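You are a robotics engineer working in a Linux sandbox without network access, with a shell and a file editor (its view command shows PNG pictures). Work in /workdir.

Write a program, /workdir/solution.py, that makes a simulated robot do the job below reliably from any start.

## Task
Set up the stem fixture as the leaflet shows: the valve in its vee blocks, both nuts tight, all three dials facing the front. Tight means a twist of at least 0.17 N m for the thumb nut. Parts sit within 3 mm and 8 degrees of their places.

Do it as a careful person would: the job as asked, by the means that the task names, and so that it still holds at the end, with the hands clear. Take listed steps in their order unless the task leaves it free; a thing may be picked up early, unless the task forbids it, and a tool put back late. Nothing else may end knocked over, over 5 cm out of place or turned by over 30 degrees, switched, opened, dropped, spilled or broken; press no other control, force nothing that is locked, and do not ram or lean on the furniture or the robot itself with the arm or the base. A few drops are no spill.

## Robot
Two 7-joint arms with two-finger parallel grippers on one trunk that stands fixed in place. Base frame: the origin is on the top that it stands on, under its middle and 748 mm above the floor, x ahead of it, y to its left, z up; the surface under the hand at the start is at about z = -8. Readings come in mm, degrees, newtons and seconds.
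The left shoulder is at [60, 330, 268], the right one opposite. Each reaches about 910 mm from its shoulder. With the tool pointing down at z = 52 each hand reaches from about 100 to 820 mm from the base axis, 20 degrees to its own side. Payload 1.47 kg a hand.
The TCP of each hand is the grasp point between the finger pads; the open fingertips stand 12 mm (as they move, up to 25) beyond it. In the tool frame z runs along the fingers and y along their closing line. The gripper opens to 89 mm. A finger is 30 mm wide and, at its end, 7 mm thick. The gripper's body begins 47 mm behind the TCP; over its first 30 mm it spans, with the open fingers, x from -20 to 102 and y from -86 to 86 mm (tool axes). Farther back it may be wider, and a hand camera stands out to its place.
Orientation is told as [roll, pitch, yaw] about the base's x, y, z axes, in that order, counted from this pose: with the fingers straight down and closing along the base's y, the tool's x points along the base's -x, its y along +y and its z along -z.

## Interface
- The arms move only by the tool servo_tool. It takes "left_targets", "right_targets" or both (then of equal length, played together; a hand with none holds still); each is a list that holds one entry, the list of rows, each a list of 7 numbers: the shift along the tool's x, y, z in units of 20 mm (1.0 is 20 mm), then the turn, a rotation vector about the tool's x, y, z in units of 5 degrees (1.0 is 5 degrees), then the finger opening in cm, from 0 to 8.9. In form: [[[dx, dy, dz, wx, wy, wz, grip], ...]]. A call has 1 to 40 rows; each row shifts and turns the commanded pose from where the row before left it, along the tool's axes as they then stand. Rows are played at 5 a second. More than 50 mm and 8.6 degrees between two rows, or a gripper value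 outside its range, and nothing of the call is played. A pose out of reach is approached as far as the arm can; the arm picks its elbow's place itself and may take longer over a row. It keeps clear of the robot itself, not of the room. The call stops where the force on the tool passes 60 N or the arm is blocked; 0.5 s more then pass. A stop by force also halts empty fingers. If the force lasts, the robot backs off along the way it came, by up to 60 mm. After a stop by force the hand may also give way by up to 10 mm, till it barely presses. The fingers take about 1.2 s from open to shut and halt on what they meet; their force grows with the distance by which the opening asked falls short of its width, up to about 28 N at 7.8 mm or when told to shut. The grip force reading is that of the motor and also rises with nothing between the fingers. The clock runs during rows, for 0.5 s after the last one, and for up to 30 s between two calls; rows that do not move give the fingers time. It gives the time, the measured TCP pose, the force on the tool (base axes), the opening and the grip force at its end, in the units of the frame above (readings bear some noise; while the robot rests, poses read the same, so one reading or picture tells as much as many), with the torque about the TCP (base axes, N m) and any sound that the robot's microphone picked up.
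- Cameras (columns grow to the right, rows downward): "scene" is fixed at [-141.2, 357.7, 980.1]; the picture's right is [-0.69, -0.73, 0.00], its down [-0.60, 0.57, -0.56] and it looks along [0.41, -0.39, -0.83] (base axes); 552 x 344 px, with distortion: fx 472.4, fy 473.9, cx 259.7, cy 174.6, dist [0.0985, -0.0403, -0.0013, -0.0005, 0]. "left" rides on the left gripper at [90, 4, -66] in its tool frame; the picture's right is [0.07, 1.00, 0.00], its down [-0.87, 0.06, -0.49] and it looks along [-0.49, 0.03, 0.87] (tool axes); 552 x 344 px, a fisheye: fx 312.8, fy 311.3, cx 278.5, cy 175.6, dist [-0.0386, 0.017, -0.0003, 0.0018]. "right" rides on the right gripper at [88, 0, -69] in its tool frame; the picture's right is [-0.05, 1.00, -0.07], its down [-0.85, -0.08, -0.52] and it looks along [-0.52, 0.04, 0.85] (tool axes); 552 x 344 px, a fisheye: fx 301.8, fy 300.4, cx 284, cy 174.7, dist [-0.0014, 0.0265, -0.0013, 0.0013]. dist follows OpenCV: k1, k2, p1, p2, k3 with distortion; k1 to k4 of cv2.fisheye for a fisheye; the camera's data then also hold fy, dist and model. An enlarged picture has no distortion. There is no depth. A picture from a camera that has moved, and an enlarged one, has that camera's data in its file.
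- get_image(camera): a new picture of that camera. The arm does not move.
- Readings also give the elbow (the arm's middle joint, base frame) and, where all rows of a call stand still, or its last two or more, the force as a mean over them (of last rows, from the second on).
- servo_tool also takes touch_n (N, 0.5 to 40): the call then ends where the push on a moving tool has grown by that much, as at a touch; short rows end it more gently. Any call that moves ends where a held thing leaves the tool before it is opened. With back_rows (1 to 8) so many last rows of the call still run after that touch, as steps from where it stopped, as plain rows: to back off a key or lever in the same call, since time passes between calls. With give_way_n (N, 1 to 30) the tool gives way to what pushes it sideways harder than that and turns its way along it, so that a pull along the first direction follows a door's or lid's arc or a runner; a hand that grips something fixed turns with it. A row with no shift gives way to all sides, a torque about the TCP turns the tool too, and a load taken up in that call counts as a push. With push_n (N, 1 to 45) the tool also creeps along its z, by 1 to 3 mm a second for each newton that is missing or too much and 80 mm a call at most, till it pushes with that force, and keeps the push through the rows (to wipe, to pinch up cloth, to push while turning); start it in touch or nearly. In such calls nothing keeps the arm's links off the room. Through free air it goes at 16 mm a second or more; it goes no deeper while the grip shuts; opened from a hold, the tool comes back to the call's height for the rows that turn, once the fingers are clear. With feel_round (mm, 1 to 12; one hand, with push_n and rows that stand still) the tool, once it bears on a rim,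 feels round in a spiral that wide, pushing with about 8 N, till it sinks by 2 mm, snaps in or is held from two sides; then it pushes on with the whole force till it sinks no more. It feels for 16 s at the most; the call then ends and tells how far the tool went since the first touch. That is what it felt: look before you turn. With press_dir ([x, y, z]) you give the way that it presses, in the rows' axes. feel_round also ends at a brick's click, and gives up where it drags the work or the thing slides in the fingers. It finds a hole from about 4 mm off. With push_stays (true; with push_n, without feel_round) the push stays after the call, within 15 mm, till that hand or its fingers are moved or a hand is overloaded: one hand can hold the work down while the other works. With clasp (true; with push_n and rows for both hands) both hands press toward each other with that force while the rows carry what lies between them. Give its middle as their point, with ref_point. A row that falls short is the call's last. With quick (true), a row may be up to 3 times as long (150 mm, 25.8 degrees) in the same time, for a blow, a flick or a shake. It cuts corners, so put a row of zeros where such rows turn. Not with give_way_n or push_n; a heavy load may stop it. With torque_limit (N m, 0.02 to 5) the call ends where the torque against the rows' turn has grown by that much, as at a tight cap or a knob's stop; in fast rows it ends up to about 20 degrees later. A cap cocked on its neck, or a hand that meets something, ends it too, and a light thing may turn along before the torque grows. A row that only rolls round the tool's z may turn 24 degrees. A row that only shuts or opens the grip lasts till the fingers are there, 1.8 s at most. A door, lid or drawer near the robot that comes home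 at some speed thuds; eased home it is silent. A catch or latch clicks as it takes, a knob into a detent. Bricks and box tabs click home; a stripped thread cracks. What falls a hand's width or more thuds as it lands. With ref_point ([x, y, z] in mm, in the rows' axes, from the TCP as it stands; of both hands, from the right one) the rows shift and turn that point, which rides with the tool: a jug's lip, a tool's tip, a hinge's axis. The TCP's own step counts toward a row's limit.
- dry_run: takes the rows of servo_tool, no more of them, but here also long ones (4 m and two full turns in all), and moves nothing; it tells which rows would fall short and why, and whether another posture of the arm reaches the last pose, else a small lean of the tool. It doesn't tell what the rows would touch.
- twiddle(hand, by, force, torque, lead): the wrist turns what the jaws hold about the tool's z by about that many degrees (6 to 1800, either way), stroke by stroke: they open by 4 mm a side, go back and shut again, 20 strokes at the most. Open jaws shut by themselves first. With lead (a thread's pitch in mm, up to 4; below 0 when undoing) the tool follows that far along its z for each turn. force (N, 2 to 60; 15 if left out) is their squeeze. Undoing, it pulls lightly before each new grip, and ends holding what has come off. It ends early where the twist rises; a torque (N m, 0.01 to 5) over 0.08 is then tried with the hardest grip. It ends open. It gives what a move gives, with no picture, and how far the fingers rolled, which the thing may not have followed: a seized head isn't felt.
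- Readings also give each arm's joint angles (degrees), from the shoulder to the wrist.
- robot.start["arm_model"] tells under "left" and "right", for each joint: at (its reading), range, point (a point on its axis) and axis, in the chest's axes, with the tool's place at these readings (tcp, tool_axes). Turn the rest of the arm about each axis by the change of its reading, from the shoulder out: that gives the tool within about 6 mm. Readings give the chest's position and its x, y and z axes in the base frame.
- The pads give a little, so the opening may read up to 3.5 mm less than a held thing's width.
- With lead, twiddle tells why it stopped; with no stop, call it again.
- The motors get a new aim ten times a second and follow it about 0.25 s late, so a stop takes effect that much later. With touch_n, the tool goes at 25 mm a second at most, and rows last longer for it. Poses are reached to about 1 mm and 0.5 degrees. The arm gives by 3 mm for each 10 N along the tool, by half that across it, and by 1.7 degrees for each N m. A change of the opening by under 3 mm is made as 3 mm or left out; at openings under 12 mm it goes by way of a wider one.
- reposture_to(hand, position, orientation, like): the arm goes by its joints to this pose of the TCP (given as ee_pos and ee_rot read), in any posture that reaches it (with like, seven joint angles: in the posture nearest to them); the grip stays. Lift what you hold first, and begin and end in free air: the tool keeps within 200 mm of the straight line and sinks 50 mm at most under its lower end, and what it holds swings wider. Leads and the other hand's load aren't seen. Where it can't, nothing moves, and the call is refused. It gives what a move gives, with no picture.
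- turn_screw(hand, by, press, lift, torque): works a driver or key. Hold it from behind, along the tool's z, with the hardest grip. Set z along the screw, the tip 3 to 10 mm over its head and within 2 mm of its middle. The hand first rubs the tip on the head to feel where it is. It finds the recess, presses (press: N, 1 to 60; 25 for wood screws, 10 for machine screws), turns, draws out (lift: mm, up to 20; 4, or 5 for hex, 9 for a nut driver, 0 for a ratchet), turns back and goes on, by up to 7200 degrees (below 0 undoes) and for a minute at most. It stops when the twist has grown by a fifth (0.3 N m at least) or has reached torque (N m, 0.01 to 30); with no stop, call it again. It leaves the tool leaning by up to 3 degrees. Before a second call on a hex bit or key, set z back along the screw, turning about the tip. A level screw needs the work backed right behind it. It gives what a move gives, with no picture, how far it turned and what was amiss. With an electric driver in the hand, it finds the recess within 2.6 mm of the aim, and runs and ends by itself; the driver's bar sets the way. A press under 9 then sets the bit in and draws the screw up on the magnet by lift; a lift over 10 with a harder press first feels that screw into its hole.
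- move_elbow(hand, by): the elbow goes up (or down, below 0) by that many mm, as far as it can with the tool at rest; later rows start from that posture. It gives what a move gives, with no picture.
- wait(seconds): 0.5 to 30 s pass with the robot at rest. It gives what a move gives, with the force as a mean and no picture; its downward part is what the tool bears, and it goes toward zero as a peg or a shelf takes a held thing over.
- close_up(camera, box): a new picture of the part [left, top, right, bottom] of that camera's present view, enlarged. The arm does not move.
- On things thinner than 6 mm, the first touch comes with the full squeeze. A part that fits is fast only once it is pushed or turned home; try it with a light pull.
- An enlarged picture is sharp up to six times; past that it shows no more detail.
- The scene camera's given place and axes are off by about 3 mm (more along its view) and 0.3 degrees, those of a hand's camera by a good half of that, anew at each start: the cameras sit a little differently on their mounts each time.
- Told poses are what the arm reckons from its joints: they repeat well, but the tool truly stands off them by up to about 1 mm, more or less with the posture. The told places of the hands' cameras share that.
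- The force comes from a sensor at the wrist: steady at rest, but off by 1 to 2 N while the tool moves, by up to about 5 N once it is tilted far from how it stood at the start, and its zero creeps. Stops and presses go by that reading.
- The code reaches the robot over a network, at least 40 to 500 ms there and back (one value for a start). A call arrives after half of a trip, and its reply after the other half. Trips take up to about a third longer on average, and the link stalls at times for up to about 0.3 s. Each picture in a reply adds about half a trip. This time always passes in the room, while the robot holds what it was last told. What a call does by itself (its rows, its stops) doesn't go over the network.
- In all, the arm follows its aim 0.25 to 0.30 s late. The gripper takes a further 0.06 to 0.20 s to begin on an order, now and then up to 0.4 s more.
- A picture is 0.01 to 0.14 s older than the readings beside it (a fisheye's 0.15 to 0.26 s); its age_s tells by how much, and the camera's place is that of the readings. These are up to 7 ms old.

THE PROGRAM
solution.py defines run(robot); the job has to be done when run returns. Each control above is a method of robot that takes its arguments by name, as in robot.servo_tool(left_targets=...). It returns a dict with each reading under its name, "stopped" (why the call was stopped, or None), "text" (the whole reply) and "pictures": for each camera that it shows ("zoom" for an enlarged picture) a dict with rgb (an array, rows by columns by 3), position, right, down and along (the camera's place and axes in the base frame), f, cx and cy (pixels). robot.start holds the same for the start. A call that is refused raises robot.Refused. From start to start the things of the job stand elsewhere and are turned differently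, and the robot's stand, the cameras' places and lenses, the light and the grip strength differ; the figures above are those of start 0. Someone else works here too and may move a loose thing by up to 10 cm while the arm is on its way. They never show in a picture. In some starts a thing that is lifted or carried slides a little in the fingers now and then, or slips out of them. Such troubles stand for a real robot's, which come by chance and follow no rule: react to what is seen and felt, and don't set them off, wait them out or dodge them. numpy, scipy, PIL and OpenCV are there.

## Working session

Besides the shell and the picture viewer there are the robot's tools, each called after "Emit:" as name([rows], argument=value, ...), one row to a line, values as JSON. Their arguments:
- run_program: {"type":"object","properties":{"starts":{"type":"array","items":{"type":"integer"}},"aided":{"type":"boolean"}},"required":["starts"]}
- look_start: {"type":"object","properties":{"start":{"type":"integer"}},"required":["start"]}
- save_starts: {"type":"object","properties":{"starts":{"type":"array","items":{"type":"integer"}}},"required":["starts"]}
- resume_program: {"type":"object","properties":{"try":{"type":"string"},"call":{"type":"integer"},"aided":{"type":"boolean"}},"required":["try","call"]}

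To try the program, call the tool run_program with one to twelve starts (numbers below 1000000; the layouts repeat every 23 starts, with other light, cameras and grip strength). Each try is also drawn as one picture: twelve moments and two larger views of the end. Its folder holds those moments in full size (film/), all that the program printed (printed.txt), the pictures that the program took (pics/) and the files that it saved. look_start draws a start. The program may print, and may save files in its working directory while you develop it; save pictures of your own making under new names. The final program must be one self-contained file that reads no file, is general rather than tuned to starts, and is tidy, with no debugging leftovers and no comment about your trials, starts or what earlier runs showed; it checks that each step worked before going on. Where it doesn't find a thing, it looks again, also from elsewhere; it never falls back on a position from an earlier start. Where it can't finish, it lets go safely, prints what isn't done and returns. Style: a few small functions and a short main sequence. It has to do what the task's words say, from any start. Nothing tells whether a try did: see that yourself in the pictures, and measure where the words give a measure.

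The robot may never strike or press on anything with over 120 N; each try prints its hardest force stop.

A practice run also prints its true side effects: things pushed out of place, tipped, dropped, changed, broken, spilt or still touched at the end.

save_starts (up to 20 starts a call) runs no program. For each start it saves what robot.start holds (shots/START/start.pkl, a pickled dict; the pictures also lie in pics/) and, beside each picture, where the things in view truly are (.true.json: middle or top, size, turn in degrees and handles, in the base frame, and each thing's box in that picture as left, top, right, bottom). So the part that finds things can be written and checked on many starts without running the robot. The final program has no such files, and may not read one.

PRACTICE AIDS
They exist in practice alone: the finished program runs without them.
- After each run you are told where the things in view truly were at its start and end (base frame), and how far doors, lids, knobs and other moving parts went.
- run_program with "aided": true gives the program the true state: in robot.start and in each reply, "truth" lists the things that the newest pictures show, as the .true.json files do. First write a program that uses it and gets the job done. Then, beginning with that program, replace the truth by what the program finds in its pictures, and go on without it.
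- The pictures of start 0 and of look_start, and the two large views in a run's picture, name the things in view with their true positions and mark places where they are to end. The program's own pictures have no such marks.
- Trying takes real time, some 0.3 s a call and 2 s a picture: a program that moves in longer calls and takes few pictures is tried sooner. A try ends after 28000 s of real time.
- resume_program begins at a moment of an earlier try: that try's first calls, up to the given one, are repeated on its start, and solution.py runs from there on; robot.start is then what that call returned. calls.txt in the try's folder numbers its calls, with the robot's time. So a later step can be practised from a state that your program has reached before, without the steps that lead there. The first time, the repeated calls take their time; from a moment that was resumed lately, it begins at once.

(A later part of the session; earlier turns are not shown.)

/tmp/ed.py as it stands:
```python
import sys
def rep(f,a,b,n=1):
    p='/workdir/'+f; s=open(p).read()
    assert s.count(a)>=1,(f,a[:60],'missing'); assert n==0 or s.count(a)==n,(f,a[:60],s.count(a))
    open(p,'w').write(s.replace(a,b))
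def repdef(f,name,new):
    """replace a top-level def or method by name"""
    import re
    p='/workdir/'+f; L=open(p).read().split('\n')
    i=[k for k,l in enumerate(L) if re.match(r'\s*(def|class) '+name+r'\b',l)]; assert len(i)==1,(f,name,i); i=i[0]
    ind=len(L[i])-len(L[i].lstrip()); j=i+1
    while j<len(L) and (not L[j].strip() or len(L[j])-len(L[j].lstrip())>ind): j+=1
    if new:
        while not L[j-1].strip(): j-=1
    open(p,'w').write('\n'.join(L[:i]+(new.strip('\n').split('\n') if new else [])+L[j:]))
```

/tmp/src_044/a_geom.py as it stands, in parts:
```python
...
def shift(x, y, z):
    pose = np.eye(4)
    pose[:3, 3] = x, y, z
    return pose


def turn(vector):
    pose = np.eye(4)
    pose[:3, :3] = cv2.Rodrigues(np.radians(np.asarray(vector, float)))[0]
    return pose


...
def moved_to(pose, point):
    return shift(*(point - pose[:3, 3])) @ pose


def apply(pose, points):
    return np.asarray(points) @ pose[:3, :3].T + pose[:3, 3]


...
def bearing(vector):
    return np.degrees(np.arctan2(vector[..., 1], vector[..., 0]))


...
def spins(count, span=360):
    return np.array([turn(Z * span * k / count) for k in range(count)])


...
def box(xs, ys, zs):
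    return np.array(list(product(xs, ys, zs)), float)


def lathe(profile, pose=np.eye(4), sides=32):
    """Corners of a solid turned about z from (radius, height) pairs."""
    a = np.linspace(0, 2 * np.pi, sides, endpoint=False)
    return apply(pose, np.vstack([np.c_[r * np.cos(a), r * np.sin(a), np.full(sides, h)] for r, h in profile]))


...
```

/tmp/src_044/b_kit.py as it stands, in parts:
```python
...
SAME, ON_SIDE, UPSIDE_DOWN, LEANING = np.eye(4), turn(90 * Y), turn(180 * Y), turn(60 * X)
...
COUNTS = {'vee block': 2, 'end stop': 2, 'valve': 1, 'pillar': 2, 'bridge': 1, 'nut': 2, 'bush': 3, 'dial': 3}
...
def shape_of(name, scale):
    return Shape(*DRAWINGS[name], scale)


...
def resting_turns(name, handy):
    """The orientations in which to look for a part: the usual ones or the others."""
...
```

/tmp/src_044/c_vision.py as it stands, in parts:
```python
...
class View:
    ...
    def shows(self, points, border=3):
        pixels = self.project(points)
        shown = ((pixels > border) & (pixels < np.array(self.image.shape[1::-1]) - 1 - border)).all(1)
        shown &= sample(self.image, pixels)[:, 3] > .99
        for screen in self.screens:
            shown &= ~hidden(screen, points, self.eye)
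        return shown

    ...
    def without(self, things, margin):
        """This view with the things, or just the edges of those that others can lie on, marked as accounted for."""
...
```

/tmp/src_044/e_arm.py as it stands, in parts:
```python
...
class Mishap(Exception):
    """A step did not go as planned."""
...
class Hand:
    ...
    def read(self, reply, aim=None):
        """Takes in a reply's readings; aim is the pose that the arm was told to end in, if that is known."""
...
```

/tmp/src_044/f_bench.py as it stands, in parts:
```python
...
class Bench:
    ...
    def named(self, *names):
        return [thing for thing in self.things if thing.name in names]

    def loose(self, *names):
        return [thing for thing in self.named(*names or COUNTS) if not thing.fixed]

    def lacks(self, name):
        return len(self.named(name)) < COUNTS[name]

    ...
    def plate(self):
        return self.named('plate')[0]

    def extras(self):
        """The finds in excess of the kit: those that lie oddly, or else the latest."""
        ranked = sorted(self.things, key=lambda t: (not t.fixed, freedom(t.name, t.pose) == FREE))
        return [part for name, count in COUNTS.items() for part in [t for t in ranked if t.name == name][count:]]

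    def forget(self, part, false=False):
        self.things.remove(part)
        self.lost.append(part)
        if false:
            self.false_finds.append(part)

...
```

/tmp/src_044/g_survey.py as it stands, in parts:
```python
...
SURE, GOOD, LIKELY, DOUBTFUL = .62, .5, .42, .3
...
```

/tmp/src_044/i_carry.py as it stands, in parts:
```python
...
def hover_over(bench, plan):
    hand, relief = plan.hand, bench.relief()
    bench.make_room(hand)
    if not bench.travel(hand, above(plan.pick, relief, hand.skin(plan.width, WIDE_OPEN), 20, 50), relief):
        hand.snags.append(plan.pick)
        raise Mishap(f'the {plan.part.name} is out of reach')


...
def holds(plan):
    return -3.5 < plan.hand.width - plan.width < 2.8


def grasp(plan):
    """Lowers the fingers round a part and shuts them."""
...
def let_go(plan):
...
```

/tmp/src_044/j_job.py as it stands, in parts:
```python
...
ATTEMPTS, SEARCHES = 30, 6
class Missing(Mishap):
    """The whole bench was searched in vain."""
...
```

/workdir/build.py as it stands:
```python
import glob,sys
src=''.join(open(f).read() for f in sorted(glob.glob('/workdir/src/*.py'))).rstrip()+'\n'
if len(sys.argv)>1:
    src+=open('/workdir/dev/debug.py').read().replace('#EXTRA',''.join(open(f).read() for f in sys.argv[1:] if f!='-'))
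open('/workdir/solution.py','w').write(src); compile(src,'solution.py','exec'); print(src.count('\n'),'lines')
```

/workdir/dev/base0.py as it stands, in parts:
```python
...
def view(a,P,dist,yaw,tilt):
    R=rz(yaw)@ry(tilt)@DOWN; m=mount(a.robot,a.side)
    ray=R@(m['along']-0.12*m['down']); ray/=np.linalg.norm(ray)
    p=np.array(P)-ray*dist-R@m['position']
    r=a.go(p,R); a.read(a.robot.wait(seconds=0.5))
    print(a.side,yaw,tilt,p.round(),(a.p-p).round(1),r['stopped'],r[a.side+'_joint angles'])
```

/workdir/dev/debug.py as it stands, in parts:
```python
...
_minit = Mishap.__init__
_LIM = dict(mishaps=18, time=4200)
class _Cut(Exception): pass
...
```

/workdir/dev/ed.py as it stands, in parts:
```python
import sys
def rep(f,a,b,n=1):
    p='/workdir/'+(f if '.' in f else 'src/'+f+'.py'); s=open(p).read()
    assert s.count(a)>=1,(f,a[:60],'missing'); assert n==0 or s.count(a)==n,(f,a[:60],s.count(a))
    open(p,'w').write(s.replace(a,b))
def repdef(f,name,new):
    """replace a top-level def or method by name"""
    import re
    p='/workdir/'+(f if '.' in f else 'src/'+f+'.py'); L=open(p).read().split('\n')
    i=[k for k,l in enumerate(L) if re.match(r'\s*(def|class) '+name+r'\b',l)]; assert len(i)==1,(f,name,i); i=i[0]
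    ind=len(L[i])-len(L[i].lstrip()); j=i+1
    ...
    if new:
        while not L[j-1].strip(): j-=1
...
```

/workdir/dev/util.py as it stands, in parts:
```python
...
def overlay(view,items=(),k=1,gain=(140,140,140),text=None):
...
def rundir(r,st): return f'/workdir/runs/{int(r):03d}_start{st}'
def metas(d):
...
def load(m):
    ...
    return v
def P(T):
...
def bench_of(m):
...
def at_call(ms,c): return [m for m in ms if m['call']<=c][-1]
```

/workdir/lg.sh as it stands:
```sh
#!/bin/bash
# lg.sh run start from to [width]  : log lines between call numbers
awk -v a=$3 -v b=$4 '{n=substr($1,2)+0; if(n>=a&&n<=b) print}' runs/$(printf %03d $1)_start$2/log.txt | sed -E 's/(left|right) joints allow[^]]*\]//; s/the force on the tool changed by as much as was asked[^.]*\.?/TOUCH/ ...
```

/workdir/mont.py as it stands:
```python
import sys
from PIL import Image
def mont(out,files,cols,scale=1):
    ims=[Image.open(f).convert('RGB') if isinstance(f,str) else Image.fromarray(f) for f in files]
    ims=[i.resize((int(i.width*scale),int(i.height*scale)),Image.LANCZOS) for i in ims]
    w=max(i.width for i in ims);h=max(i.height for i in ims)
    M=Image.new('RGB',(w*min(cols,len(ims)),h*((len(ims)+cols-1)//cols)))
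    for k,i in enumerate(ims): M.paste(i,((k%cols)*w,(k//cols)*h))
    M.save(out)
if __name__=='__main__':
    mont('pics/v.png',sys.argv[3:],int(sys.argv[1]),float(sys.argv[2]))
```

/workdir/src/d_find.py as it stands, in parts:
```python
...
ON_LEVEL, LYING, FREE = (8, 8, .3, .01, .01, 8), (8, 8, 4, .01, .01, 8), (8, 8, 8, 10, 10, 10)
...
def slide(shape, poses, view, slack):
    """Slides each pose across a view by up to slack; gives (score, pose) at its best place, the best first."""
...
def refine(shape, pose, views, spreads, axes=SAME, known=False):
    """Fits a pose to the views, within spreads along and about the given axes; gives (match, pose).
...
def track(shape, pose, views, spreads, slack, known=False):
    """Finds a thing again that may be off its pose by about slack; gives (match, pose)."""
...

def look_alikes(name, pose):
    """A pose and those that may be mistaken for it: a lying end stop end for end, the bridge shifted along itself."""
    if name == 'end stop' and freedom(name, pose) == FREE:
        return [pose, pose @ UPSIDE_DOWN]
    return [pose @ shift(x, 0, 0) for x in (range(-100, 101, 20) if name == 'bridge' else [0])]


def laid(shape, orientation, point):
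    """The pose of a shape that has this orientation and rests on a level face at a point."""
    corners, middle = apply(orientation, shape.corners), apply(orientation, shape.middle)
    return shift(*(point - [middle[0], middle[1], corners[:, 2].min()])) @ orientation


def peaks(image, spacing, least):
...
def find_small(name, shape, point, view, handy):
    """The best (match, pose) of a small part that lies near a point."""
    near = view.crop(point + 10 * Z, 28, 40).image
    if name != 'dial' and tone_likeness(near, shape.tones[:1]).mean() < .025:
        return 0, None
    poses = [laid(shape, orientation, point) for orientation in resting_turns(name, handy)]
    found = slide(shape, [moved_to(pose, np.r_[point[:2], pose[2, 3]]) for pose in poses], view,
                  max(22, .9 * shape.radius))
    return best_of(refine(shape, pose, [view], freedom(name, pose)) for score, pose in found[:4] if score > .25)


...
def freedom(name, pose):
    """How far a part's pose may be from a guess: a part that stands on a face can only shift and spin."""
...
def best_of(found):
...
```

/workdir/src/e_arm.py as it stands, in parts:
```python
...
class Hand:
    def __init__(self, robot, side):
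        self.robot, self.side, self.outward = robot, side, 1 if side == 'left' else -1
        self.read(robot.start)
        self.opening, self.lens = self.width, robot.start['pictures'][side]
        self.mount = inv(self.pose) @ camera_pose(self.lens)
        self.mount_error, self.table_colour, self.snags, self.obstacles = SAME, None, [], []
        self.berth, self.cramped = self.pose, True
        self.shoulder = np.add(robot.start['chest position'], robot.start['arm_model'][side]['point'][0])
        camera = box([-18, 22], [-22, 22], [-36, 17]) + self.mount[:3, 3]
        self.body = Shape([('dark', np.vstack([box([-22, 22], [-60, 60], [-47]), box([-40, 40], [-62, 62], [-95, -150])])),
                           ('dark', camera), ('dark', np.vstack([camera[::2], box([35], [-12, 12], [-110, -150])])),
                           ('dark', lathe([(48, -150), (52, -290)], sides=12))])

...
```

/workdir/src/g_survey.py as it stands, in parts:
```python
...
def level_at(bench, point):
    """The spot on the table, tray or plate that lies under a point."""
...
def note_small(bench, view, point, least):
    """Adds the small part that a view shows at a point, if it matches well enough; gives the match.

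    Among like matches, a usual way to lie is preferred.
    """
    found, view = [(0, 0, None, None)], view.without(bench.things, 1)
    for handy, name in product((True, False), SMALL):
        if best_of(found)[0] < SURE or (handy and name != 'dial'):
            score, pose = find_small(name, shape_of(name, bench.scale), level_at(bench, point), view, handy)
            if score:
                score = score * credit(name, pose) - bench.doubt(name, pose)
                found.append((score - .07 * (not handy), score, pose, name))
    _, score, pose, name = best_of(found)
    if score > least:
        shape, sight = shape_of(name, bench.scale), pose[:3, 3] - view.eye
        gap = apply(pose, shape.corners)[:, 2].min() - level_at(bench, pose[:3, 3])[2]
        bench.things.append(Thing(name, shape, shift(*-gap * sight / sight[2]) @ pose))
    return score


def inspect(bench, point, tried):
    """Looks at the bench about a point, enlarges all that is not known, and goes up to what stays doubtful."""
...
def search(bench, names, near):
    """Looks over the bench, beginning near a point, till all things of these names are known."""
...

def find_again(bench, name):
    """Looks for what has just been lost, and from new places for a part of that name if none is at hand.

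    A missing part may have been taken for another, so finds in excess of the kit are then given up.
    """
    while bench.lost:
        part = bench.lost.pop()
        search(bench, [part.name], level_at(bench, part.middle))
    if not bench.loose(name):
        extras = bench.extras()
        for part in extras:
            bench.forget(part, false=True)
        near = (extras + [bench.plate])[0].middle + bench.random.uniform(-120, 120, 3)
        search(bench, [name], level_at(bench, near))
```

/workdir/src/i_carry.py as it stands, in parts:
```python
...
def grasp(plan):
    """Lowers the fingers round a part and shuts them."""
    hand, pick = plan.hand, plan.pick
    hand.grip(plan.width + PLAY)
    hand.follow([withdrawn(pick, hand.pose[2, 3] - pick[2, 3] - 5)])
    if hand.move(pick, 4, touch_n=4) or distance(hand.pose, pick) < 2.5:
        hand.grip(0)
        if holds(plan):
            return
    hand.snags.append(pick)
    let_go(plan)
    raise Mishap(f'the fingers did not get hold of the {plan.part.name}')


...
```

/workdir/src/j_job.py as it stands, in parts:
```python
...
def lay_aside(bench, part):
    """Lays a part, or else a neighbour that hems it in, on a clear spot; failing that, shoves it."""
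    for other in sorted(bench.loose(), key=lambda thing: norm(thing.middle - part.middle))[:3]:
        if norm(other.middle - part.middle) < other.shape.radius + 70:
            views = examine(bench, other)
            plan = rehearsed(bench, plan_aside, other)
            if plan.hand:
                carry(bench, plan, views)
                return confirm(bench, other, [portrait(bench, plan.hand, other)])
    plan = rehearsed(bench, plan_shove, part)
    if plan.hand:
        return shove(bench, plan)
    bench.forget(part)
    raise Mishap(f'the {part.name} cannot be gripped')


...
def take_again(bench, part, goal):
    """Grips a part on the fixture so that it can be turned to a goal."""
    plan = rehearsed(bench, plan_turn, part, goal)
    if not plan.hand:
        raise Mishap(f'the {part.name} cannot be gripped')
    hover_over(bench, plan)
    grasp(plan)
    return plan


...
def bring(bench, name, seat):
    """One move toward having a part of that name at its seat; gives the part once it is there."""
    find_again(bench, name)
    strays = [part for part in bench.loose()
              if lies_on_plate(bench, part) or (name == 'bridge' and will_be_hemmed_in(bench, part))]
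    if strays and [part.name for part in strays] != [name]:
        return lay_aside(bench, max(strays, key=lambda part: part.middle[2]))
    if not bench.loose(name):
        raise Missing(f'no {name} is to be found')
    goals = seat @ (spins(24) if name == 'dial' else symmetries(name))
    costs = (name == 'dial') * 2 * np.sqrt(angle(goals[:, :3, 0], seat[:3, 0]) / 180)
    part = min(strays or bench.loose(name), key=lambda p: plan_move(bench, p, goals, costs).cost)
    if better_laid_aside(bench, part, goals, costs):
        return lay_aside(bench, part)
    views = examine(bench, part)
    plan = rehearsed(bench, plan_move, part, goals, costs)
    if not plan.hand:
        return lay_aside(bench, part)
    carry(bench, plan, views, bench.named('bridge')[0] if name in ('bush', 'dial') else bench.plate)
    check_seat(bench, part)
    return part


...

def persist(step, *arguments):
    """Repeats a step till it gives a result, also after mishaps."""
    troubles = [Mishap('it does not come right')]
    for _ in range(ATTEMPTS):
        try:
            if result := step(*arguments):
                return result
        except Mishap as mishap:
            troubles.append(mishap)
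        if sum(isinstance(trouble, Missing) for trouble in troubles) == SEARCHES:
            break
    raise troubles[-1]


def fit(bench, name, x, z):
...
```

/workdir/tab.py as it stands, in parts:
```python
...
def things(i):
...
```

View /workdir/pics/v.png

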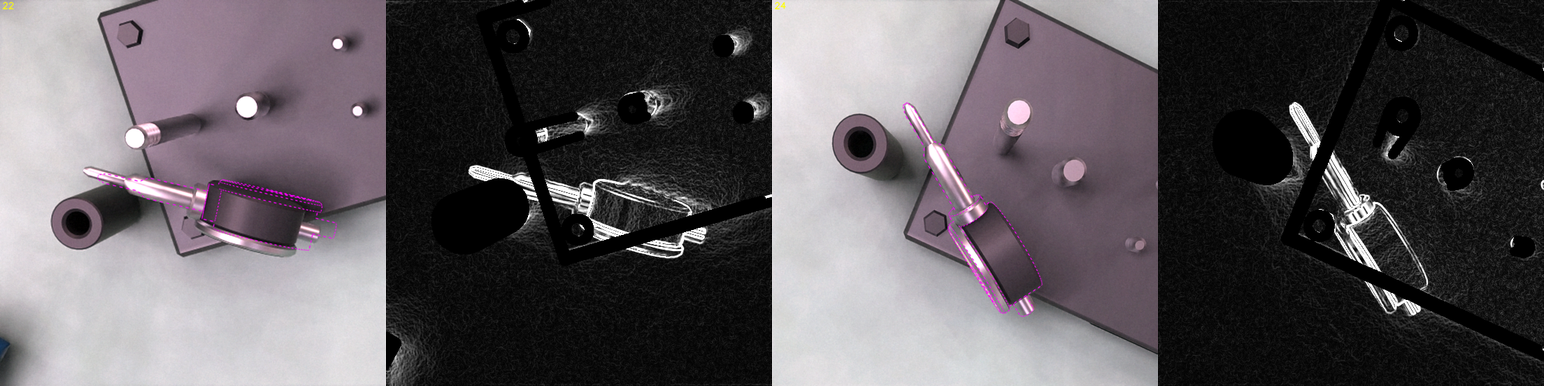

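```bash
cd /workdir && rm -rf /tmp/src_051 && cp -r src /tmp/src_051 && cat > /tmp/e.py <<'EOF'
exec(open('/workdir/dev/ed.py').read())
repdef('d_find','look_alikes','''
def look_alikes(name, pose):
    """A pose and those that may be mistaken for it.

    A lying end stop may be end for end, a dial on its rim tipped or turned round, the bridge shifted along itself.
    """
    if name == 'end stop' and freedom(name, pose) == FREE:
        return [pose, pose @ UPSIDE_DOWN]
    if name == 'dial' and abs(pose[2, 0]) > .6:
        heading = shift(*pose[:3, 3]) @ turn(bearing(pose[:3, 2]) * Z)
        return [pose] + [heading @ turn(lean * Y) @ spin for lean in (75, 100, 125) for spin in spins(2)]
    return [pose @ shift(x, 0, 0) for x in (range(-100, 101, 20) if name == 'bridge' else [0])]
''')
rep('d_find','''    return best_of(refine(shape, pose, [view], freedom(name, pose)) for score, pose in found[:4] if score > .25)
''','''    score, pose = best_of(refine(shape, pose, [view], freedom(name, pose)) for score, pose in found[:4] if score > .25)
    others = look_alikes(name, pose) if name == 'dial' and score > .12 else []
    return best_of([(score, pose)] + [track(shape, start, [view], FREE, 10) for start in others])
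''')
rep('e_arm','''                           ('dark', lathe([(48, -150), (52, -290)], sides=12))])''',
'''                           ('dark', box([-57, -30], [-24, 24], [-121, -81])),
                           ('dark', lathe([(48, -150), (52, -290)], sides=12))])''')
rep('i_carry','''    """Lowers the fingers round a part and shuts them."""''','''    """Lowers the fingers round a part and shuts them; tells whether they hold it."""''')
rep('i_carry','''        if holds(plan):
            return
    hand.snags.append(pick)
    let_go(plan)
    raise Mishap(f'the fingers did not get hold of the {plan.part.name}')
''','''        if holds(plan):
            return True
    hand.snags.append(pick)
    let_go(plan)
    return False
''')
rep('i_carry','''    grasp(plan)
    held =''','''    if not grasp(plan):
        bench.forget(part, false=True)
        raise Mishap(f'the fingers did not get hold of the {part.name}')
    held =''')
rep('j_job','''    if not plan.hand:
        raise Mishap(f'the {part.name} cannot be gripped')
    hover_over(bench, plan)
    grasp(plan)
    return plan
''','''    if plan.hand:
        hover_over(bench, plan)
        if grasp(plan):
            return plan
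    raise Mishap(f'the {part.name} cannot be gripped')
''')
repdef('g_survey','find_again','''
def find_again(bench, name):
    """Looks for what has just been lost, and from new places for a part of that name if none is at hand.

    A missing part may have been taken for another, so finds in excess of the kit are given up when one is missed.
    """
    if not bench.loose(name) or any(not bench.lacks(part.name) for part in bench.lost):
        for part in bench.extras():
            bench.forget(part, false=True)
    while bench.lost:
        part = bench.lost.pop()
        if bench.lacks(part.name):
            search(bench, [part.name], level_at(bench, part.middle))
        elif any(map(bench.lacks, COUNTS)):
            with suppress(Mishap):
                inspect(bench, level_at(bench, part.middle), [])
    if not bench.loose(name):
        search(bench, [name], level_at(bench, bench.plate.middle + bench.random.uniform(-120, 120, 3)))
''')
repdef('j_job','persist','''
def persist(step, *arguments):
    """Repeats a step till it gives a result, also after mishaps."""
    trouble, searches = 'it does not come right', 0
    for _ in range(ATTEMPTS):
        try:
            if result := step(*arguments):
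                return result
        except Mishap as mishap:
            trouble, searches = str(mishap), searches + isinstance(mishap, Missing)
        if searches == SEARCHES:
            break
    raise Mishap(trouble)
''')
rep('j_job','''        raise Missing(f'no {name} is to be found')''','''        bench.false_finds = [old for old in bench.false_finds if old.name != name]
        raise Missing(f'no {name} is to be found')''')
EOF
python3 /tmp/e.py; grep -n "grasp(" src/*.py
```

```text
src/i_carry.py:92:def grasp(plan):
src/i_carry.py:234:    if not grasp(plan):
src/j_job.py:77:        if grasp(plan):
```

```bash
cd /workdir && cat > /tmp/e.py <<'EOF'
exec(open('/workdir/dev/ed.py').read())
repdef('g_survey','find_again','''
def find_again(bench, name):
    """Looks where something has just been lost, and from new places for a part of that name if none is at hand.

    A missing part may have been taken for another, so finds in excess of the kit are then given up.
    """
    while bench.lost:
        part = bench.lost.pop()
        if bench.lacks(part.name):
            search(bench, [part.name], level_at(bench, part.middle))
        else:
            with suppress(Mishap):
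                inspect(bench, level_at(bench, part.middle), [])
    if not bench.loose(name):
        extras = bench.extras()
        for part in extras:
            bench.forget(part, false=True)
        near = (extras + [bench.plate])[0].middle + bench.random.uniform(-120, 120, 3)
        search(bench, [name], level_at(bench, near))
''')
EOF
python3 /tmp/e.py; J=1 ./lg.sh 51 2029 660 690 250 | grep -v "err \|track\|small\|free_spot\|refine" | tail -14
cat > /tmp/s.py <<'EOF'
exec(open('/workdir/dev/util.py').read())
from multiprocessing import Pool
cv2.setNumThreads(1)
def job(a):
    r,st,ns=a; out=[]
    for m in metas(rundir(r,st)):
        if m['n'] in ns:
            b=bench_of(m); b.things=[t for t in b.things if t.fixed or norm(t.middle-m['point'])>30]; v=load(m); v.screens=b.named('robot','leaflet'); k=len(b.things); t=time.time()
            s=note_small(b,v,m['point'],.3); out.append((st,m['n'],round(float(s),2),[(x.name,P(x.pose)) for x in b.things[k:]],round(time.time()-t,1)))
    return out
with Pool(2) as p:
    for o in p.map(job,[(51,2022,(22,24)),(51,2022,(23,25))]): print(*o,sep='\n')
EOF
python3 /tmp/s.py; grep "small dial\|small nut False" runs/051_start2031/log.txt | head -8
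```

```text
[672] plan_move [bush(11.9 192.9 1.6|x21 z71/25) <(288, 4, 4)> [0.00 2.00 7.00 0.00 2.00 7.00]] -> [22.77 bush(11.9 192.9 1.6|x21 z71/25) left 20.26 (12.3 193.7 27.6|x-155 z145/23) (508.1 -155.3 28.1|x-150 z165/30)] cpu 6.8
[673] . l 1 [158.1 602.2 328.6] [0 0 170] F [1. -1. 0.7] w 29.7 J [-27 -44 -28 132 -19 89 -58] 
[675] dry left hand would fall short: row 18, 19, 20, 21, 22, 23, 24, 25, 26, 27, 28 (row 18: the arm would meet the robot's body; short by 24.0 mm and 2.0 degrees; another posture of the arm reaches the last pose)
[675] plan_move [bush(11.9 192.9 1.6|x21 z71/25) <(288, 4, 4)> [0.00 2.00 7.00 0.00 2.00 7.00]] -> [23.00 bush(11.9 192.9 1.6|x21 z71/25) right 20.26 (20.8 190.6 29.6|x36 z152/-176) (478.6 -172.4 33.1|x30 z135/30)] cpu 6.4
[676] . r 1 [162.1 -601.4 332.5] [0 0 -170] F [-0.4 0.2 1.4] w 29.7 J [-35 -42 -23 132 -15 87 -63] 
[677] dry right hand would fall short: row 16, 17, 18 (row 16: the arm would meet the other arm; short by 24.0 mm and 1.0 degrees; no clear posture reaches the last pose from here; it does with the tool turned by [11.0, 8.0, -6.0] degrees about the b
[677] plan_move [bush(11.9 192.9 1.6|x21 z71/25) <(288, 4, 4)> [0.00 2.00 7.00 0.00 2.00 7.00]] -> [23.47 bush(11.9 192.9 1.6|x21 z71/25) left 20.26 (13.8 194.4 26.3|x-155 z160/21) (494.8 -150.9 26.3|x-60 z180/120)] cpu 6.7
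[678] . l 1 [158.1 602.2 328.6] [0 0 170] F [1.1 -0.9 0.8] w 29.7 J [-27 -44 -28 132 -19 89 -58] 
[680] dry left hand would fall short: row 19, 20, 21, 22, 23, 24, 25, 26, 27, 28 (row 19: the arm would meet the robot's body; short by 75.0 mm and 10.0 degrees; another posture of the arm reaches the last pose)
[680] plan_shove [bush(11.9 192.9 1.6|x21 z71/25)] -> [4.01 bush(11.9 192.9 1.6|x21 z71/25) left 0 (-39.4 206.8 21.1|x-50 z150/40) (35.3 178.3 21.1|x-50 z150/40)] cpu 9.9
[681] . l 1 [158.1 602.2 328.6] [0 0 170] F [1. -1. 0.9] w 9.2 J [-27 -44 -28 132 -19 89 -58] 
[685] . l 30 [6.5 167.5 219.7] [-26 -7 136] F [1.4 -0.5 0.7] w 88.1 J [40 -71 53 147 27 108 16] @27 the arm was blocked (arm near the robot's body); the commanded pose is now the measured one
[686] . l 2 [78.3 143.8 219.9] [-19 -14 141] F [0.7 -0.6 1.2] w 88.1 J [26 -59 47 147 23 100 8] 
[686] MISHAP @27 the arm was blocked (arm near the robot's body); the commanded pose is now the measured one
(2022, 22, 0.42, [('dial', '(293.2 -11.0 32.1|x-90 z101/-125)')], 6.8)
(2022, 24, 0.52, [('dial', '(291.7 -9.0 31.1|x61 z104/-127)')], 7.5)
(2022, 23, 0.37, [('dial', '(291.6 -9.8 31.2|x60 z100/-123)')], 6.5)
(2022, 25, 0.48, [('dial', '(291.6 -9.1 31.0|x68 z101/-126)')], 7.9)
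[77 t129 c17]     small dial True [0.62 (202.9 -459.4 -1.1|x173 z90/-97)]
[81 t129 c21]     small dial True [0.53 (444.0 -287.2 6.7|x-71 z89/-161)]
[83 t129 c24]     small nut False [0.36 (464.3 -255.7 5.4|x-15 z82/-24)]
[84 t129 c27]     small nut False [0.39 (464.0 -256.3 6.0|x-24 z82/-24)]
[93 t162 c38]     small nut False [0.43 (456.6 -250.9 9.9|x-35 z91/156)]
[105 t175 c44]     small dial True [0.66 (483.5 -495.0 2.9|x34 z90/124)]
[271 t468 c68]     small nut False [0.36 (380.7 -50.0 6.3|x2 z93/-179)]
[508 t1068 c122]     small nut False [0.50 (455.6 -253.9 13.6|x149 z84/156)]
```

```bash
cd /workdir && cat > /tmp/s.py <<'EOF'
exec(open('/workdir/dev/util.py').read())
ms=metas(rundir(51,2031)); m=at_call(ms,81); ims=[]
b=bench_of(m); v=load(m); v.screens=b.named('robot','leaflet'); vw=v.without(b.things,1); sh=shape_of('dial',b.scale)
pt=level_at(b,m['point'])
poses=[laid(sh,o,pt) for o in resting_turns('dial',True)]
found=slide(sh,[moved_to(p,np.r_[pt[:2],p[2,3]]) for p in poses],vw,max(22,.9*sh.radius))
print(m['n'],pt)
for s,p in found[:10]: r=refine(sh,p,[vw],FREE); print(round(float(s),3),P(p),round(r[0],2),P(r[1]))
ims=[overlay(vw,[(sh,found[0][1])]),np.uint8(np.dstack([np.clip(norm(vw.slopes,axis=2)*3000,0,255)]*3))]
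mont('pics/v.png',ims,2,.8)
EOF
python3 /tmp/s.py
```

```text
21 [ 436.29 -306.99   -7.12]
0.782 (443.2 -288.4 2.3|x-24 z90/-114) 0.53 (444.0 -287.1 7.0|x-20 z84/-111)
0.759 (443.2 -288.4 2.3|x-84 z90/-174) 0.49 (444.3 -288.7 -0.5|x-83 z87/-174)
0.735 (443.2 -288.4 2.3|x-96 z90/174) 0.48 (444.5 -288.8 -1.5|x-96 z89/174)
0.733 (443.2 -288.4 2.3|x-72 z90/-162) 0.53 (444.0 -287.2 6.7|x-71 z89/-161)
0.725 (443.2 -288.4 2.3|x-36 z90/-126) 0.5 (444.1 -287.1 6.9|x-31 z85/-121)
0.723 (444.7 -288.9 2.3|x-12 z90/-102) 0.52 (444.0 -287.0 7.5|x-13 z83/-104)
0.718 (443.2 -288.4 2.3|x-60 z90/-150) 0.51 (444.1 -287.1 6.9|x-59 z88/-149)
0.715 (443.2 -288.4 2.3|x-120 z90/150) 0.46 (444.1 -288.9 -1.4|x-122 z95/148)
0.711 (443.2 -288.4 2.3|x-108 z90/162) 0.5 (444.6 -288.8 -1.7|x-107 z91/163)
0.709 (443.2 -288.4 2.3|x-132 z90/138) 0.45 (444.2 -289.1 -2.0|x-131 z95/139)
```

View /workdir/pics/v.png

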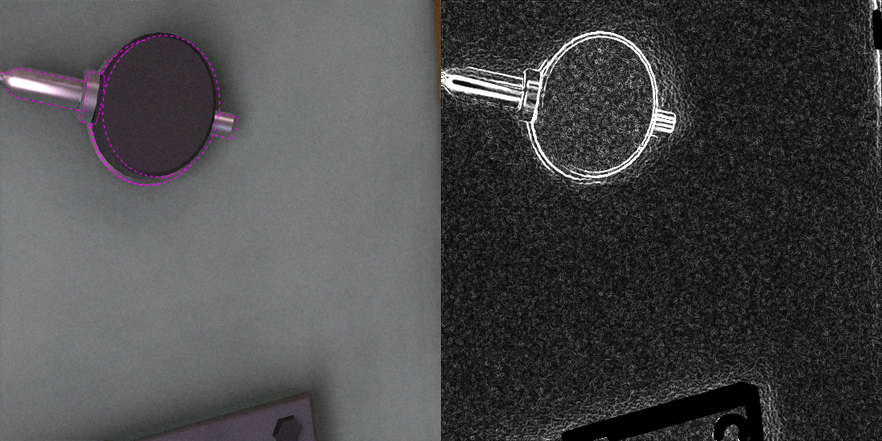

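```bash
cd /workdir && cat > /tmp/e.py <<'EOF'
exec(open('/workdir/dev/ed.py').read())
rep('g_survey','''    Among like matches, a usual way to lie is preferred.
''','''    Among like matches, a usual way to lie is preferred. A part that is not wholly in view stays doubtful.
''')
rep('g_survey','''    _, score, pose, name = best_of(found)
    if score > least:
''','''    _, score, pose, name = best_of(found)
    if score > GOOD and not view.shows(apply(pose, shape_of(name, bench.scale).corners)).all():
        score = GOOD
    if score > least:
''')
rep('dev/debug.py','mishaps=18, time=4200','mishaps=24, time=3600')
EOF
python3 /tmp/e.py; python3 build.py dev/x_trace.py
```

```text
2117 lines
```

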